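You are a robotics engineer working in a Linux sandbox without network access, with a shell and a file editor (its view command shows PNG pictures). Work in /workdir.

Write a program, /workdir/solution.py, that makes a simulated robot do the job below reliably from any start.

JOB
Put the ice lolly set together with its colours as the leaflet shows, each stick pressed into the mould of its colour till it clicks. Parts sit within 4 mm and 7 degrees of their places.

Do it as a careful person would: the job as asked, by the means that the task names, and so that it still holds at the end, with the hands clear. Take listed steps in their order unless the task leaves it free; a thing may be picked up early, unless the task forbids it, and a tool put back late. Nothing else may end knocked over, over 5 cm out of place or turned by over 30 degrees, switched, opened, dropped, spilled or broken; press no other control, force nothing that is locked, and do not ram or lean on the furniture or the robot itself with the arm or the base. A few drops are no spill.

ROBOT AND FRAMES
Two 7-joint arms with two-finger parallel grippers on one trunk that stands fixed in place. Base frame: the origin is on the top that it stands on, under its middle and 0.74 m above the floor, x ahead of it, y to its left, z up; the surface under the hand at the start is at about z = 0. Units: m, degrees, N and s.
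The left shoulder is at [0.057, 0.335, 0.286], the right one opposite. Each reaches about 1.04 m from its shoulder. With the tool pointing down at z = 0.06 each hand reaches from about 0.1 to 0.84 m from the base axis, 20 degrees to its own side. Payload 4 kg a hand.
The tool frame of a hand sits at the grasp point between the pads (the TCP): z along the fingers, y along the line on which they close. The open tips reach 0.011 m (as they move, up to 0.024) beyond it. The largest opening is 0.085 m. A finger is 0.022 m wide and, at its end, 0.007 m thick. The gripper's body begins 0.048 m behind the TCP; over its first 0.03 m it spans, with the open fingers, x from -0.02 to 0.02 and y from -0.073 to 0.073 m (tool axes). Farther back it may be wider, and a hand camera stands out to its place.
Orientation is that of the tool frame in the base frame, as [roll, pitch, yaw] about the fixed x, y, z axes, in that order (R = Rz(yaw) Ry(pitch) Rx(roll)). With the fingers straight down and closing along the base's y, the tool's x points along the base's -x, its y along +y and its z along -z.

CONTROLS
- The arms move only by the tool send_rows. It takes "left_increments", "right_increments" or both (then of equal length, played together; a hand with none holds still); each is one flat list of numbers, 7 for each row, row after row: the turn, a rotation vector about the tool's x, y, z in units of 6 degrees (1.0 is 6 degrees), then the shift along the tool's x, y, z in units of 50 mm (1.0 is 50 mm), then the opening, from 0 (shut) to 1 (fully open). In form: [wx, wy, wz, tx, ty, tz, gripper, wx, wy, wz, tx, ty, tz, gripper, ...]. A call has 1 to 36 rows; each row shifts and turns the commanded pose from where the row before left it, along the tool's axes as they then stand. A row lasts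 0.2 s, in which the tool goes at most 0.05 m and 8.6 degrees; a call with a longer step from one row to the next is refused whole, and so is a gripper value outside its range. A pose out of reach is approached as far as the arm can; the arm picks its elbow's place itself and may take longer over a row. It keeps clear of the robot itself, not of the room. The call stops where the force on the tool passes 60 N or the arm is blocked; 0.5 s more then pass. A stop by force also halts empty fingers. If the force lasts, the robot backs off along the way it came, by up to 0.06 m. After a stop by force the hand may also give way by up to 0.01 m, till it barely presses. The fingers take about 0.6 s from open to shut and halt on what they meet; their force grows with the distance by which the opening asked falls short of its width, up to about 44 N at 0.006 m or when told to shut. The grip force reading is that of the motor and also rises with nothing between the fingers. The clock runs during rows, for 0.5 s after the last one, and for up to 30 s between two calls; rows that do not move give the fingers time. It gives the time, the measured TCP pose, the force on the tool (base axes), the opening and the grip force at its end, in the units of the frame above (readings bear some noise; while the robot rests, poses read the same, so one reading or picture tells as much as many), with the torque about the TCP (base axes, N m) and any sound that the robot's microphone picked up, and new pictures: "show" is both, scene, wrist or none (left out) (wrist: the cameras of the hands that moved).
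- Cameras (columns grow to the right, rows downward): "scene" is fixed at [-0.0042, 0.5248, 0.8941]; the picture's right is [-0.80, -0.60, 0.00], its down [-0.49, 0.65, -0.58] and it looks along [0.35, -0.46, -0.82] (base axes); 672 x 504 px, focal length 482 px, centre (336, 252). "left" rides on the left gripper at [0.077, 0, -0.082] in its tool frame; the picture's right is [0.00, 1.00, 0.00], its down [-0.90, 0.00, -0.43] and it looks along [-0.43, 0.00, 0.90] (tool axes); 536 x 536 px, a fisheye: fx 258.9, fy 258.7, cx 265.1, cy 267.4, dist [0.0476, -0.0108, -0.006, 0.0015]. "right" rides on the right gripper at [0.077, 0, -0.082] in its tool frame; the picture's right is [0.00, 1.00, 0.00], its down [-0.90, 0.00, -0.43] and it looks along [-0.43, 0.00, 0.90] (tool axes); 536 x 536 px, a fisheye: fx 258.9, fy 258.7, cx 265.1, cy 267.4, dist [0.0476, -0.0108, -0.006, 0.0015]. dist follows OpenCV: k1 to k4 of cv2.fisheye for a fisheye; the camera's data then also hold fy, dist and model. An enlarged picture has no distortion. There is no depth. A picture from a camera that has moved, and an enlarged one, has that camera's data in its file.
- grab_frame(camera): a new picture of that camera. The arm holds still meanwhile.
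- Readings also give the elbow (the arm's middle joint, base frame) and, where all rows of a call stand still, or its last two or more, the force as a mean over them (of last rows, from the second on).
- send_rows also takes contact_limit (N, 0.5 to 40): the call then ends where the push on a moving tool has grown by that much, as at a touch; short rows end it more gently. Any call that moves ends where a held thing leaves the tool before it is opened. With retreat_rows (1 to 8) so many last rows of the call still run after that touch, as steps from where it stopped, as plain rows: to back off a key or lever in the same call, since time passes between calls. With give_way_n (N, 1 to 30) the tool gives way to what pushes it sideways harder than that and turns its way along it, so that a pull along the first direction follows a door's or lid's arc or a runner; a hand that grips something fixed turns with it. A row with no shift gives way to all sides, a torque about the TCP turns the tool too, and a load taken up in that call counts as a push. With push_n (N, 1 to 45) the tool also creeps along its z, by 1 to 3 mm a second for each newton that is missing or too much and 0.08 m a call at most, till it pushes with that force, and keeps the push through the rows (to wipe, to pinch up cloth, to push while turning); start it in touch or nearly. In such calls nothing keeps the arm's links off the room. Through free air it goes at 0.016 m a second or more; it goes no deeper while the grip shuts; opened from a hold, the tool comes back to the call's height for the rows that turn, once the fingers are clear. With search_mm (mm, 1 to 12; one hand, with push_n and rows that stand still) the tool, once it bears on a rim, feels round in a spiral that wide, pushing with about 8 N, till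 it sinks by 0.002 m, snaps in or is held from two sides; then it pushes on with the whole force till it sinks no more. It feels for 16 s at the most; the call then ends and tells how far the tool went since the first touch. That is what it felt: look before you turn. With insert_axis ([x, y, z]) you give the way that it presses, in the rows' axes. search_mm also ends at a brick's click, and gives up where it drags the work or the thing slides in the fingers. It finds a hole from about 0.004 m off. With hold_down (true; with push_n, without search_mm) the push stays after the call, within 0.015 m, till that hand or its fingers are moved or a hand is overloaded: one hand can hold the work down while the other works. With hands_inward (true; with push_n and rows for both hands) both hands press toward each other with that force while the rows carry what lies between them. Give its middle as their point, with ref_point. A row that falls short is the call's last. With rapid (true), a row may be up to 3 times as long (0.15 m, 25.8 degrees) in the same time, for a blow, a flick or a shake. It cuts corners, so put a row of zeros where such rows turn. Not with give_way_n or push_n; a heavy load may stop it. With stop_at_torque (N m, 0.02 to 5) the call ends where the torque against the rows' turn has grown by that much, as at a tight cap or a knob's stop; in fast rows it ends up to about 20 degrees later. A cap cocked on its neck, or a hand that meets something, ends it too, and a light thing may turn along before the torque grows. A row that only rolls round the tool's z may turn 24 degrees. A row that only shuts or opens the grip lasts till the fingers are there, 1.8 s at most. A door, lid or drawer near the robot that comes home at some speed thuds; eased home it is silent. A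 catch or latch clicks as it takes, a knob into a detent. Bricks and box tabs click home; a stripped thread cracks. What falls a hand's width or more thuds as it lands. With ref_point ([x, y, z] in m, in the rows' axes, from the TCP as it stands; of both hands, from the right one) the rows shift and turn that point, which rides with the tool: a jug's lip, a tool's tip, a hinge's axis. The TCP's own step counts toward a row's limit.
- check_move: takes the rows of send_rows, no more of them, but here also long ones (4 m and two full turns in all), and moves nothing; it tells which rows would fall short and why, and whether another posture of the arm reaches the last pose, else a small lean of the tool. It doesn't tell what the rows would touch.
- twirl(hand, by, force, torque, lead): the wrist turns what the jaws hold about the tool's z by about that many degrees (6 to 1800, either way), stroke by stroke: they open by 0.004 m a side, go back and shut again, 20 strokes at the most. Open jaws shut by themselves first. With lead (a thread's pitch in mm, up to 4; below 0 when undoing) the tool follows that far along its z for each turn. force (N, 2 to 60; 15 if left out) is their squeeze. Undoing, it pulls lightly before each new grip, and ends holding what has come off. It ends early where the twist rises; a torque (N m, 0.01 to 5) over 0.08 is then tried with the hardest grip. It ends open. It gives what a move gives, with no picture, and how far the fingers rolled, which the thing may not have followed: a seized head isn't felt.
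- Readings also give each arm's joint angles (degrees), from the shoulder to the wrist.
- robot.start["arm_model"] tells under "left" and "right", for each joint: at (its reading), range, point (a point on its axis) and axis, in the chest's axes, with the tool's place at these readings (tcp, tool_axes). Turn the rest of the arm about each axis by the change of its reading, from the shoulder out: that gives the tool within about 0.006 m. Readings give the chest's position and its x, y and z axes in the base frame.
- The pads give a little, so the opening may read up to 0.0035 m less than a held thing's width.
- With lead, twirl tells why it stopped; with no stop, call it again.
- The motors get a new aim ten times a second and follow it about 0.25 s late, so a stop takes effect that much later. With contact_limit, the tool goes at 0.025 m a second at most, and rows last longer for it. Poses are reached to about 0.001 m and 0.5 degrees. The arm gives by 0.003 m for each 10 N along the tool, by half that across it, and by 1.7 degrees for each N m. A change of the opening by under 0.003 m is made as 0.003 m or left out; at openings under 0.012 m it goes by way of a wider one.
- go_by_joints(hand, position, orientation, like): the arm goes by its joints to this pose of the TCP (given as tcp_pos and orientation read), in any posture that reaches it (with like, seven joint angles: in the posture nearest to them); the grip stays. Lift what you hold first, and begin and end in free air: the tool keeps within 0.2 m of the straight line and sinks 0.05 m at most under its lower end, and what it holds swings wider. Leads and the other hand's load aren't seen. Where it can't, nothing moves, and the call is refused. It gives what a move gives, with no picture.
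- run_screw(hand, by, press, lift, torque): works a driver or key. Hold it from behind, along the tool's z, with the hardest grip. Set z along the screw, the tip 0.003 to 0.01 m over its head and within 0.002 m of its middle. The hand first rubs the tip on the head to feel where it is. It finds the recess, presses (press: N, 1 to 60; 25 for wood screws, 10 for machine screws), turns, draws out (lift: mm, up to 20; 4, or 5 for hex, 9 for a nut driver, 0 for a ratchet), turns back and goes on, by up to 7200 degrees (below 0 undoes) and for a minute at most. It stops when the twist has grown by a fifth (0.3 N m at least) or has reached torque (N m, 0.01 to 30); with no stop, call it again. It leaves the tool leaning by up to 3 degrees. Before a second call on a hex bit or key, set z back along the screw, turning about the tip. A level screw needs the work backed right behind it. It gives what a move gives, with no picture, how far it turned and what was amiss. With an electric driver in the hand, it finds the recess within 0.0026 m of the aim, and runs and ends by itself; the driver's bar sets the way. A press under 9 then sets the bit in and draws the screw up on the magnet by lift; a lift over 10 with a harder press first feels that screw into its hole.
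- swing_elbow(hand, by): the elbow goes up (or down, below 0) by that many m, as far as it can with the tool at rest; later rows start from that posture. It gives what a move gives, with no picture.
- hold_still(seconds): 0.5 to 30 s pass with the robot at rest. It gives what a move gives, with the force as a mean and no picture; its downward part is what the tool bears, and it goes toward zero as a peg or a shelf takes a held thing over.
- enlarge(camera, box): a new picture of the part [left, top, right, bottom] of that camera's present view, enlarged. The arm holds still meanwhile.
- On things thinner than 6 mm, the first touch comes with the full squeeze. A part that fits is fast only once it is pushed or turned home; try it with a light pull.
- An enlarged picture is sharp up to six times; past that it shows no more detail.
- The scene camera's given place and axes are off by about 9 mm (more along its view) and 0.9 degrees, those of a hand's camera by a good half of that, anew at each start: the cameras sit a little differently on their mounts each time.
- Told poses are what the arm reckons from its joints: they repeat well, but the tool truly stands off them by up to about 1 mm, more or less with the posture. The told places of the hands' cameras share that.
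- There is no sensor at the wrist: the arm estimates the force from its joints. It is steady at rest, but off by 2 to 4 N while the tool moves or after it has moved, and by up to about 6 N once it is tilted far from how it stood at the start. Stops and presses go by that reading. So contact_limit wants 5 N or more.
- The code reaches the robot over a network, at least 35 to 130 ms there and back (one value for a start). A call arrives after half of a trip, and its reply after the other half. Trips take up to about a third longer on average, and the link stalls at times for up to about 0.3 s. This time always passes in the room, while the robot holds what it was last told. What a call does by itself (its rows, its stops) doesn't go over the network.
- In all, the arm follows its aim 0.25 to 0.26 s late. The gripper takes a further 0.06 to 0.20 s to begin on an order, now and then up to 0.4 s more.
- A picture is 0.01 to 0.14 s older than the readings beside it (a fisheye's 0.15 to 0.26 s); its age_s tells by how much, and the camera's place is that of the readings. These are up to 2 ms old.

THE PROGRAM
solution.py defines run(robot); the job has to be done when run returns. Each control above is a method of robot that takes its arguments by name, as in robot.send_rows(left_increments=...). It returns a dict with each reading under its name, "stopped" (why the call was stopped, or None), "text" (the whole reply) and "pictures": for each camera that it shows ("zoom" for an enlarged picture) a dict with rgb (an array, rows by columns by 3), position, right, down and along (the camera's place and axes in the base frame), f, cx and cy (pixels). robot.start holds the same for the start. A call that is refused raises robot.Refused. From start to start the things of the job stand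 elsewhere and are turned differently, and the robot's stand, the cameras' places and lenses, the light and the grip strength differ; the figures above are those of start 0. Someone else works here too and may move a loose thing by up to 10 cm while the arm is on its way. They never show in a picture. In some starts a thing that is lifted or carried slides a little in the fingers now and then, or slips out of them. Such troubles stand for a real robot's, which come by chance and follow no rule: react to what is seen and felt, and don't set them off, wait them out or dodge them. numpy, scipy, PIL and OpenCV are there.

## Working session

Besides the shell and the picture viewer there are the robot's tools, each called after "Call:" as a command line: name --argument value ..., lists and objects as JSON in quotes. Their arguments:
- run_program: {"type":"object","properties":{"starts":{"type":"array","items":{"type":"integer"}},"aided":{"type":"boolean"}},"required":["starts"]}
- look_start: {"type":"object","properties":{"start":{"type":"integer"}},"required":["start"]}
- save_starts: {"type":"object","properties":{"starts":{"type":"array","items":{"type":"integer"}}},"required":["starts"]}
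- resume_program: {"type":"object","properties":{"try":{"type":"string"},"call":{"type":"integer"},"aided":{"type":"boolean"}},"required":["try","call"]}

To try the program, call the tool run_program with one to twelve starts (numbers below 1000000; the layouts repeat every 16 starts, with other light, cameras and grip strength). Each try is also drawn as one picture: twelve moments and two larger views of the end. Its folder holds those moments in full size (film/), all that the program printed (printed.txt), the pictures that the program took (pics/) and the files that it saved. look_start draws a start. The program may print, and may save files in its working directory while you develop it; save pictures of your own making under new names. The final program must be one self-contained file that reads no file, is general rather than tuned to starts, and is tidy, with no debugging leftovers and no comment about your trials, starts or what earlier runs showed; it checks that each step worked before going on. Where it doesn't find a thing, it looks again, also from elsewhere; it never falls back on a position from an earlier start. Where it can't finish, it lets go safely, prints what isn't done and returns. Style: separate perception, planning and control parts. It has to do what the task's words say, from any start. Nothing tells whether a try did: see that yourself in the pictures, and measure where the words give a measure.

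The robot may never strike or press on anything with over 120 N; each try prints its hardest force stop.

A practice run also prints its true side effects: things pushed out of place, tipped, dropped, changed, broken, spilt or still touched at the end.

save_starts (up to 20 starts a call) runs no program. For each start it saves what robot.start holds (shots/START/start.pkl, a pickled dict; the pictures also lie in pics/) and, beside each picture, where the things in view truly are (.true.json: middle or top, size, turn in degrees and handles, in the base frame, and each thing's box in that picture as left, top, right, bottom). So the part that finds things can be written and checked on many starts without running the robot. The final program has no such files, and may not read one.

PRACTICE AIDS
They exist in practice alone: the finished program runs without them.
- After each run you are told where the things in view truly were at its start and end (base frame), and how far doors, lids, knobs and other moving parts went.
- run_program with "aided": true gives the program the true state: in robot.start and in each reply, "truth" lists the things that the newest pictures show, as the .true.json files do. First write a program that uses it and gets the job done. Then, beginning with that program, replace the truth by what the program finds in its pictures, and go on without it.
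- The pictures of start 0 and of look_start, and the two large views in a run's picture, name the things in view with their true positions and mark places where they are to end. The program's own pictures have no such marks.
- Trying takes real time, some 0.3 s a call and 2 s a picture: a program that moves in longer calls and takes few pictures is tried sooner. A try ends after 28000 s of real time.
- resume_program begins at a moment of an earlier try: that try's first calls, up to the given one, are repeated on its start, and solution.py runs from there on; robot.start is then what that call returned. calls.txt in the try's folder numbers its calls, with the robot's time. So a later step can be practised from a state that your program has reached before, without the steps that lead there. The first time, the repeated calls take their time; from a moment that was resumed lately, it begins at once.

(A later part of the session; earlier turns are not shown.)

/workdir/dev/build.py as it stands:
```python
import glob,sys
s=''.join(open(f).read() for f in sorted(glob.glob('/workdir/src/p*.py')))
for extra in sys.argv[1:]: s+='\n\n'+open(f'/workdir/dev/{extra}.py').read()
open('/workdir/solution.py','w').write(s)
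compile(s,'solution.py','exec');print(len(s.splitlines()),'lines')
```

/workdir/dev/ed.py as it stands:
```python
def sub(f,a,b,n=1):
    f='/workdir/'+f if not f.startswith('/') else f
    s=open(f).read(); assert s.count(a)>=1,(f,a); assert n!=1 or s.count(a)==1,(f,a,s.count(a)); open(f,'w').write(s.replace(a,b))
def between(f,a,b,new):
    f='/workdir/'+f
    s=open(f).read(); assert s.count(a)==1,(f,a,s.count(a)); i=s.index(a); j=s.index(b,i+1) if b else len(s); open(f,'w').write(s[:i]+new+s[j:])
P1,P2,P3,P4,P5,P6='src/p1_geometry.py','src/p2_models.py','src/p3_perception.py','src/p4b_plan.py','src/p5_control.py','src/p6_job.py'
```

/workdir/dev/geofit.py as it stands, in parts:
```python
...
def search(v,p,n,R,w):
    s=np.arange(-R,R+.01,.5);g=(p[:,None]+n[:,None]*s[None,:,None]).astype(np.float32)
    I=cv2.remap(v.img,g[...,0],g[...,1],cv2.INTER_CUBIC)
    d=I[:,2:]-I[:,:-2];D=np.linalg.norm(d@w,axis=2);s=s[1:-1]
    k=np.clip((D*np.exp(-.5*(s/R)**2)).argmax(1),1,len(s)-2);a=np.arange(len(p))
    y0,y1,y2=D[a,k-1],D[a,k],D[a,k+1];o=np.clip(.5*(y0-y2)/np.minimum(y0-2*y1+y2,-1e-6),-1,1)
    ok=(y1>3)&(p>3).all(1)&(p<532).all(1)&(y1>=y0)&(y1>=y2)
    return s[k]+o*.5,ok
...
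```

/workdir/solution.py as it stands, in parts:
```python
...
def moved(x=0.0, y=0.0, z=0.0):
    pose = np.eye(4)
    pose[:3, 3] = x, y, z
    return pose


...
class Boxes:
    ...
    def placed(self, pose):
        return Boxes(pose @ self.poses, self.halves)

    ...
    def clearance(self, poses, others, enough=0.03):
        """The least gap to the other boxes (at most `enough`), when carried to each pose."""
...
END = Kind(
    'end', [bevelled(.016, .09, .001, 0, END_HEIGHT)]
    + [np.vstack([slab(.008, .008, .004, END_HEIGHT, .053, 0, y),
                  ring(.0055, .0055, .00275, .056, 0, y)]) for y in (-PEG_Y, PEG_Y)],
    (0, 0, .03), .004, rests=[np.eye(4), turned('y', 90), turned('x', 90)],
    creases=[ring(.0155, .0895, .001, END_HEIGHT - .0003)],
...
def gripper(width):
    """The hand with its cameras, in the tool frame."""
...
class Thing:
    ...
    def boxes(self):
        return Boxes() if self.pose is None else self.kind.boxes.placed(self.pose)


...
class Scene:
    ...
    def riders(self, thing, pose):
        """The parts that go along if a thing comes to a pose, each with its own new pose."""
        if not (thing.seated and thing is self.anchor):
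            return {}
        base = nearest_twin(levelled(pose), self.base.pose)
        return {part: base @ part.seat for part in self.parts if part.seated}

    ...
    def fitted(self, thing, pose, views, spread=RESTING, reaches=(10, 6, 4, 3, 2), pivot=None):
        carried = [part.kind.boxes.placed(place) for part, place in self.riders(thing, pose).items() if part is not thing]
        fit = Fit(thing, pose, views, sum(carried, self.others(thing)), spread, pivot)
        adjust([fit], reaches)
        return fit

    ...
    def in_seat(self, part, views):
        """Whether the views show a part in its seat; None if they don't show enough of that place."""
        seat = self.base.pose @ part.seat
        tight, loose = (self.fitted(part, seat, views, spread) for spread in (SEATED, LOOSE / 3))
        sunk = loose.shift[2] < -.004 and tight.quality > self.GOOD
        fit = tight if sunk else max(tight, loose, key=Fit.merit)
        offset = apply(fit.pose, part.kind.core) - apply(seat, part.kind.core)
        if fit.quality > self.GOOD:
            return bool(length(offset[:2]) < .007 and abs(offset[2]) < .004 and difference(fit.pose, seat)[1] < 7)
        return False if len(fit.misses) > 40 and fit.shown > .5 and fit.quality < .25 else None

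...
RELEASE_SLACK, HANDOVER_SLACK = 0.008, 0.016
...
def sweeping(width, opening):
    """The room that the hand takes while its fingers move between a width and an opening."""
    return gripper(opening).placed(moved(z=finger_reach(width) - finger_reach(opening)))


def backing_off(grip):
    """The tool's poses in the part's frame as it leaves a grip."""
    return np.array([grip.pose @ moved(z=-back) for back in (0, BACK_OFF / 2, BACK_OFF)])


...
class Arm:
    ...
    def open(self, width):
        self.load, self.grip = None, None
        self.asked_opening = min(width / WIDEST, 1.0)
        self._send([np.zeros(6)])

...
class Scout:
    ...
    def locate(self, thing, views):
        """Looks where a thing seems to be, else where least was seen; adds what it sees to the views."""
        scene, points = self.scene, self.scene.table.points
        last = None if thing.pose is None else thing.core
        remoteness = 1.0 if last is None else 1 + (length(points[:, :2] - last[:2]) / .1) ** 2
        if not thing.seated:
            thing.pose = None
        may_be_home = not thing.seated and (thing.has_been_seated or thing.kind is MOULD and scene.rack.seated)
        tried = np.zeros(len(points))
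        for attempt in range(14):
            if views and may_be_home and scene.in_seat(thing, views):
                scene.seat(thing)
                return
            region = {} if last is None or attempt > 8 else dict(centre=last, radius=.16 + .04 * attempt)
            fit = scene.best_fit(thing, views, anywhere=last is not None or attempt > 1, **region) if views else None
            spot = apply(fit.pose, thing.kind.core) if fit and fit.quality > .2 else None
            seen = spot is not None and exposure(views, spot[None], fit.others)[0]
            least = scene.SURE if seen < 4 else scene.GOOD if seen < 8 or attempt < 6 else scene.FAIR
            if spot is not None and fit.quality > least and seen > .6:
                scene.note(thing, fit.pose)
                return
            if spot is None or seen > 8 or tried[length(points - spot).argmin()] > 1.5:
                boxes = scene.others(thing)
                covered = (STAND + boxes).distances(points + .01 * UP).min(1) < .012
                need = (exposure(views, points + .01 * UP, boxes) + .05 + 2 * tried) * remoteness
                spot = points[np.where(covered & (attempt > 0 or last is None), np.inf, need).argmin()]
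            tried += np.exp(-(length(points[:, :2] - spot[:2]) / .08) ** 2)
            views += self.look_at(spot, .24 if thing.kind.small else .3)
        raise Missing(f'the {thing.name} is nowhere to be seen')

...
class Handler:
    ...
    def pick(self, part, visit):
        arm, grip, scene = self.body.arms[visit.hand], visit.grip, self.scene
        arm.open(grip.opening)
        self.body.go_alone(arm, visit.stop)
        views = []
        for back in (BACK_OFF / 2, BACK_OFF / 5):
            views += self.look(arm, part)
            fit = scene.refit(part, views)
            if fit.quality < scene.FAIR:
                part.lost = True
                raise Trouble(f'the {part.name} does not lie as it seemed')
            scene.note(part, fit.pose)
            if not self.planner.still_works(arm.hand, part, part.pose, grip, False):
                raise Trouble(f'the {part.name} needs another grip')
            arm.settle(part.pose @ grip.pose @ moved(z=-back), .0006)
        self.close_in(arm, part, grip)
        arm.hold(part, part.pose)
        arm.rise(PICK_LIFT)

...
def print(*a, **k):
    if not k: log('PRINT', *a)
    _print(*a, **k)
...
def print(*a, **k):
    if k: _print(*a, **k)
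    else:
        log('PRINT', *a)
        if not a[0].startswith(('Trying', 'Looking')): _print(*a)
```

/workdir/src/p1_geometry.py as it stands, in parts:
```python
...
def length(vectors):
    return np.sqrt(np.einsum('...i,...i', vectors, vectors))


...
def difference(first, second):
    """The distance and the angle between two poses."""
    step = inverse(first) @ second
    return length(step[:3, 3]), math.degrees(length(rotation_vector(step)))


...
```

```bash
cd /workdir && python - <<'E'
exec(open('/workdir/dev/ed.py').read())
sub(P3,'''            return bool(length(offset[:2]) < .007 and abs(offset[2]) < .004 and difference(fit.pose, seat)[1] < 7)''',
'''            return bool(length(offset[:2]) < (.0045 if part.kind is END else .007)
                        and abs(offset[2]) < .004 and difference(fit.pose, seat)[1] < 7)''')
sub(P6,'''            if spot is not None and fit.quality > least and seen > .6:''','''            if spot is not None and min(fit.quality, fit.firmness + .05) > least and seen > .6:''')
sub(P6,'''            if fit.quality < scene.FAIR:
                part.lost = True''','''            if fit.quality < scene.FAIR or fit.firmness < .2:
                part.lost = True''')
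E
cat src/p1_geometry.py src/p4a_kin.py; python dev/build.py; awk 'length>120' solution.py | wc -l; python -m pyflakes solution.py 2>&1 | head
```

```text
"""Puts the ice lolly set together as its leaflet shows.

Perception fits models of the parts to the hand cameras' pictures, planning picks hands, grips
and paths that clear everything that was seen, control drives the arms, and the job ties them
together: it looks before each grip and each fitting, and checks each step before the next.
Lengths are in metres, angles in degrees, poses are 4 x 4 matrices in the base frame.
"""
import contextlib
import copy
import functools
import itertools
import math
from collections import Counter, namedtuple

import cv2
import numpy as np
from scipy.ndimage import binary_erosion, minimum_filter1d
from scipy.sparse.csgraph import dijkstra
from scipy.spatial import Delaunay
from scipy.spatial.transform import Rotation

# ======================================================================================
# Geometry
# ======================================================================================


def moved(x=0.0, y=0.0, z=0.0):
    pose = np.eye(4)
    pose[:3, 3] = x, y, z
    return pose


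def turned(axis, degrees):
    pose = np.eye(4)
    i, j = {'x': (1, 2), 'y': (2, 0), 'z': (0, 1)}[axis]
    cos, sin = math.cos(math.radians(degrees)), math.sin(math.radians(degrees))
    pose[i, i], pose[i, j], pose[j, i], pose[j, j] = cos, -sin, sin, cos
    return pose


def twist(step):
    """The pose of a shift (first three numbers) and a rotation vector in radians (last three)."""
    pose = moved(*step[:3])
    pose[:3, :3] = cv2.Rodrigues(np.array(step[3:], float))[0]
    return pose


def framed(position, z_axis, y_axis):
    """The pose at a position with the given z axis, and its y axis nearest to the given one."""
    z_axis = unit(np.array(z_axis, float))
    y_axis = unit(y_axis - z_axis * np.dot(y_axis, z_axis))
    pose = moved(*position)
    pose[:3, :3] = np.column_stack([np.cross(y_axis, z_axis), y_axis, z_axis])
    return pose


def inverse(pose):
    return np.linalg.inv(pose)


def apply(pose, points):
    return np.asarray(points) @ pose[:3, :3].T + pose[:3, 3]


def length(vectors):
    return np.sqrt(np.einsum('...i,...i', vectors, vectors))


def unit(vectors):
    return vectors / np.maximum(length(vectors), 1e-12)[..., None]


def wrapped(degrees):
    return (degrees + 180.0) % 360.0 - 180.0


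def heading(pose):
    return math.degrees(math.atan2(pose[1, 0], pose[0, 0]))


def levelled(pose):
    """The nearest pose that stands upright on the table."""
    return moved(*pose[:2, 3]) @ turned('z', heading(pose))


def nearest_twin(pose, other):
    """The pose of a symmetric part, or the same half a turn round, whichever is nearer to another."""
    return pose if pose[:3, 0] @ other[:3, 0] >= 0 else pose @ HALF_TURN


def rotation_vector(pose):
    return Rotation.from_matrix(pose[:3, :3]).as_rotvec()


def difference(first, second):
    """The distance and the angle between two poses."""
    step = inverse(first) @ second
    return length(step[:3, 3]), math.degrees(length(rotation_vector(step)))


def angle_between(first, second):
    return np.degrees(np.arccos(np.clip((unit(first) * unit(second)).sum(-1), -1.0, 1.0)))


UP = np.array([0.0, 0.0, 1.0])
HALF_TURN = turned('z', 180)
POINTING_DOWN = turned('y', 180)
CORNERS = np.array(list(itertools.product((-1.0, 1.0), repeat=3)))


class Boxes:
    """A set of oriented boxes."""

    def __init__(self, poses=(), halves=()):
        self.poses = np.reshape(poses, (-1, 4, 4))
        self.halves = np.reshape(halves, (-1, 3))

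    def __add__(self, other):
        return Boxes(np.concatenate([self.poses, other.poses]),
                     np.concatenate([self.halves, other.halves]))

    def placed(self, pose):
        return Boxes(pose @ self.poses, self.halves)

    def corners(self):
        return [apply(pose, CORNERS * half) for pose, half in zip(self.poses, self.halves)]

    def local(self, points):
        """Each point in the axes of each box."""
        axes = self.poses[:, :3, :3]
        turned_points = points @ axes.transpose(1, 0, 2).reshape(3, -1)
        return (turned_points.reshape(*points.shape[:-1], len(axes), 3)
                - np.einsum('kj,kji->ki', self.poses[:, :3, 3], axes))

    def distances(self, points):
        """The distance of each point to each box."""
        return length(np.maximum(np.abs(self.local(points)) - self.halves, 0.0))

    def lowest(self, poses):
        """The height of the lowest corner, with the boxes carried to each of the poses."""
        rows = np.einsum('mj,nji->mni', poses[:, 2], self.poses)
        return (rows[..., 3] - (np.abs(rows[..., :3]) * self.halves).sum(-1)).min(1)

    def clearance(self, poses, others, enough=0.03):
        """The least gap to the other boxes (at most `enough`), when carried to each pose."""
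        gaps = np.full(len(poses), enough)
        if not len(others.poses):
            return gaps
        carried = poses[:, None] @ self.poses
        rough = others.distances(carried[..., :3, 3]) - length(self.halves)[:, None]
        at, mine, theirs = np.nonzero(rough < enough)
        np.minimum.at(gaps, at, separation(carried[at, mine], self.halves[mine],
                                           others.poses[theirs], others.halves[theirs]))
        return gaps


def box(xs, ys, zs):
    """One box between the given bounds."""
    bounds = np.array([xs, ys, zs], float)
    return Boxes(moved(*bounds.mean(1)), np.abs(bounds[:, 1] - bounds[:, 0]) / 2)


def separation(poses_a, a, poses_b, b):
    """The gaps between pairs of boxes along their best separating axis; negative in overlap."""
    rot = np.einsum('pji,pjk->pik', poses_a[:, :3, :3], poses_b[:, :3, :3])
    way = np.einsum('pji,pj->pi', poses_a[:, :3, :3], poses_b[:, :3, 3] - poses_a[:, :3, 3])
    mag = np.abs(rot)
    faces_a = np.abs(way) - a - np.einsum('pik,pk->pi', mag, b)
    faces_b = np.abs(np.einsum('pik,pi->pk', rot, way)) - b - np.einsum('pik,pi->pk', mag, a)
    nxt, prv = [1, 2, 0], [2, 0, 1]
    edges = (np.abs(way[:, prv, None] * rot[:, nxt] - way[:, nxt, None] * rot[:, prv])
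             - a[:, nxt, None] * mag[:, prv] - a[:, prv, None] * mag[:, nxt]
             - b[:, None, nxt] * mag[:, :, prv] - b[:, None, prv] * mag[:, :, nxt])
    sine = np.sqrt(np.maximum(1.0 - rot ** 2, 1e-9))
    edges = np.where(sine > 0.05, edges / sine, -1.0).reshape(-1, 9)
    return np.concatenate([faces_a, faces_b, edges], axis=1).max(1)




# ======================================================================================
# Planning
# ======================================================================================


def spins(axis, radians):
    """Rotation matrices about one axis, for an array of angles."""
    i, j = {'y': (2, 0), 'z': (0, 1)}[axis]
    result = np.zeros(np.shape(radians) + (3, 3)) + np.eye(3)
    result[..., i, i] = result[..., j, j] = np.cos(radians)
    result[..., j, i] = np.sin(radians)
    result[..., i, j] = -np.sin(radians)
    return result


def ball_angles(rot, kept_small):
    """The z-y-z angles of rotations; of the two answers, that with one outer angle under 90."""
    angles = np.degrees(np.stack([np.arctan2(rot[..., 1, 2], rot[..., 0, 2]),
                                  np.arccos(np.clip(rot[..., 2, 2], -1, 1)),
                                  np.arctan2(rot[..., 2, 1], -rot[..., 2, 0])], axis=-1))
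    other = wrapped(angles * [1, -1, 1] + [180, 0, 180])
    return np.where(np.abs(angles[..., kept_small, None]) > 90, other, angles)


class Linkage:
    """An arm as a ball shoulder, a hinged elbow and a ball wrist."""

    UPPER_ARM, FOREARM, HAND = 0.4208, 0.3143, 0.3095
    SENSES = {'left': (-1, 1, 1, 1, 1, 1, 1), 'right': (1, 1, -1, 1, -1, 1, -1)}
    SWIVELS = np.array([0.0, -20, 20, -40, 40, -60, 60])

    def __init__(self, start, hand):
        model = start['arm_model'][hand]
        self.shoulder = np.add(start['chest position'], model['point'][0][:2] + model['point'][1][2:])
        self.limits = np.array(model['range'])
        self.senses = np.array(self.SENSES[hand])

    def forward(self, joints):
        """The elbows, wrists and tool poses of postures."""
        frames, rot = [], np.eye(3)
        for axis, angle in zip('zyzyzyz', np.radians(joints * self.senses).T):
            rot = rot @ spins(axis, angle)
            frames.append(rot)
        elbows = self.shoulder + self.UPPER_ARM * frames[2][..., 2]
        wrists = elbows + self.FOREARM * frames[4][..., 2]
        tools = np.tile(np.eye(4), (len(joints), 1, 1))
        tools[:, :3, :3] = rot @ HALF_TURN[:3, :3]
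        tools[:, :3, 3] = wrists + self.HAND * rot[..., 2]
        return elbows, wrists, tools

    def postures(self, tools):
        """For each tool pose and swivel of the elbow: the joint angles, and their strain."""
        way = (tools[:, :3, 3] - self.HAND * tools[:, :3, 2] - self.shoulder)[:, None]
        span, along = length(way), unit(way)
        cos = (self.UPPER_ARM ** 2 + span ** 2 - self.FOREARM ** 2) / (2 * self.UPPER_ARM * span)
        lift = np.arccos(np.clip(cos, -1, 0.9999))[..., None]
        side = unit(np.cross(UP, along))
        swivel = np.radians(self.SWIVELS)[:, None]
        outward = np.cross(along, side) * np.cos(swivel) + side * np.sin(swivel)
        upper = along * np.cos(lift) + outward * np.sin(lift)
        fore = unit(way - self.UPPER_ARM * upper)
        hinge = unit(np.cross(outward, along))
        at_shoulder = np.stack([np.cross(hinge, upper), hinge, upper], axis=-1)
        from_forearm = np.stack([np.cross(hinge, fore), hinge, fore], axis=-2)
        at_wrist = from_forearm @ (tools[:, None] @ HALF_TURN)[..., :3, :3]
        joints = self.senses * np.concatenate(
            [ball_angles(at_shoulder, 2), angle_between(upper, fore)[..., None],
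             ball_angles(at_wrist, 0)], axis=-1)
        room = np.minimum(joints - self.limits[:, 0], self.limits[:, 1] - joints)
        room -= [10, 5, 10, 0, 10, 3, 10]
        room[..., 3] = np.minimum(room[..., 3], joints[..., 3] - 20)
        strain = (self.SWIVELS / 50) ** 2 + np.exp(-np.maximum(room, 0) / 10).sum(-1) * 2
        return joints, np.where(room.min(-1) > 2, strain, np.inf)
2121 lines
6
python3.13: No module named pyflakes
```

```bash
cd /workdir && awk 'length>120 {print NR": "$0}' solution.py; python - <<'E'
import ast,re,collections
src=open('solution.py').read();T=ast.parse(src)
words=collections.Counter(re.findall(r'[A-Za-z_]\w*',src))
defs=set()
for n in ast.walk(T):
    if isinstance(n,(ast.FunctionDef,ast.ClassDef)): defs.add(n.name)
    if isinstance(n,ast.Name) and isinstance(n.ctx,ast.Store): defs.add(n.id)
    if isinstance(n,ast.Attribute) and isinstance(n.ctx,ast.Store): defs.add(n.attr)
    if isinstance(n,ast.alias): defs.add(n.asname or n.name)
    if isinstance(n,ast.arg): defs.add(n.arg)
print('once only:',[d for d in defs if words[d]<2])
print(re.findall(r'\n{4,}',src).__len__(), 'runs of 3+ blank lines')
print([ (i+1,l) for i,l in enumerate(src.split('\n')) if re.search(r'truth|open\(.*[\'"]|pickle|debug|trial|TODO',l)])
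E
```

```text
676:     merit = np.sqrt(here) * (1.1 + inside) * np.where(creases[:, None], 1.1 + outside, 1 + np.clip(inside - outside, 0, 2))
840:         carried = [part.kind.boxes.placed(place) for part, place in self.riders(thing, pose).items() if part is not thing]
872:             best = max([best, *(self.fitted(thing, pose, views, spread, (14, 10, 7, 5, 4, 3, 2), tool) for pose in poses)],
1339:             return part.kind.solid.clearance(np.array([moved(*shift) for shift in shifts]) @ part.pose, overhead, .01).min()
1382:         return (sweeping(taken.width, taken.opening).clearance(backing_off(taken), gripper(held.width).placed(held.pose)).min() > margin
1584:         count = min(36, math.ceil(max(length(way[:3, 3]) / stride, math.degrees(length(turn)) / min(5, 1000 * stride), 1)))
once only: ['__add__', 'run', '__getitem__']
1 runs of 3+ blank lines
[]
```

```bash
cd /workdir && python - <<'E'
exec(open('/workdir/dev/ed.py').read())
sub(P3,'''    merit = np.sqrt(here) * (1.1 + inside) * np.where(creases[:, None], 1.1 + outside, 1 + np.clip(inside - outside, 0, 2))
''','''    merit = np.sqrt(here) * (1.1 + inside)
    merit *= np.where(creases[:, None], 1.1 + outside, 1 + np.clip(inside - outside, 0, 2))
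''')
sub(P3,'''        carried = [part.kind.boxes.placed(place) for part, place in self.riders(thing, pose).items() if part is not thing]
''','''        carried = [part.kind.boxes.placed(place) for part, place in self.riders(thing, pose).items()
                   if part is not thing]
''')
sub(P3,'''            best = max([best, *(self.fitted(thing, pose, views, spread, (14, 10, 7, 5, 4, 3, 2), tool) for pose in poses)],
                       key=lambda fit: fit.quality + fit.firmness + .1 * (fit is unchanged))
''','''            fits = [self.fitted(thing, pose, views, spread, (14, 10, 7, 5, 4, 3, 2), tool) for pose in poses]
            best = max([best, *fits], key=lambda fit: fit.quality + fit.firmness + .1 * (fit is unchanged))
''')
sub(P4,'''            return part.kind.solid.clearance(np.array([moved(*shift) for shift in shifts]) @ part.pose, overhead, .01).min()
''','''            poses = np.array([moved(*shift) for shift in shifts]) @ part.pose
            return part.kind.solid.clearance(poses, overhead, .01).min()
''')
sub(P4,'''        return (sweeping(taken.width, taken.opening).clearance(backing_off(taken), gripper(held.width).placed(held.pose)).min() > margin
                and sweeping(held.width, held.width + HANDOVER_SLACK).clearance(
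                    backing_off(held), gripper(taken.width).placed(taken.pose)).min() > margin)
''','''        def clears(moving, opening, still):
            return sweeping(moving.width, opening).clearance(
                backing_off(moving), gripper(still.width).placed(still.pose)).min() > margin

        return clears(taken, taken.opening, held) and clears(held, held.width + HANDOVER_SLACK, taken)
''')
sub(P5,'''        count = min(36, math.ceil(max(length(way[:3, 3]) / stride, math.degrees(length(turn)) / min(5, 1000 * stride), 1)))
''','''        strides = max(length(way[:3, 3]) / stride, math.degrees(length(turn)) / min(5, 1000 * stride), 1)
        count = min(36, math.ceil(strides))
''')
s=open(P1).read().rstrip('\n')+'\n';open(P1,'w').write(s)
E
python dev/build.py && python - <<'E'
import re
src=open('/workdir/solution.py').read()
print([src[:m.start()].count('\n') for m in re.finditer(r'\n{4,}',src)], max(map(len,src.split('\n'))))
E
python dev/build.py dbg; (OMP_NUM_THREADS=1 timeout 560 python dev/fake.py 10 drop=14 > /tmp/f6.txt 2>&1 & OMP_NUM_THREADS=1 timeout 560 python dev/fake.py 5 > /tmp/f11.txt 2>&1; wait); tail -4 /tmp/f6.txt; tail -4 /tmp/f11.txt
```

```text
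2125 lines
[] 120
2225 lines
DROP yellow mould (306.7 59.6 80.0|180.0 0.0 18.7)
Looking everything over: the yellow mould slipped out of the right hand.
The set is put together.
lay 10 sim 863 real 239 off: []
Trying again: the purple mould does not sit in its place.
The set is put together.
lay 5 sim 658 real 207 off: []
```

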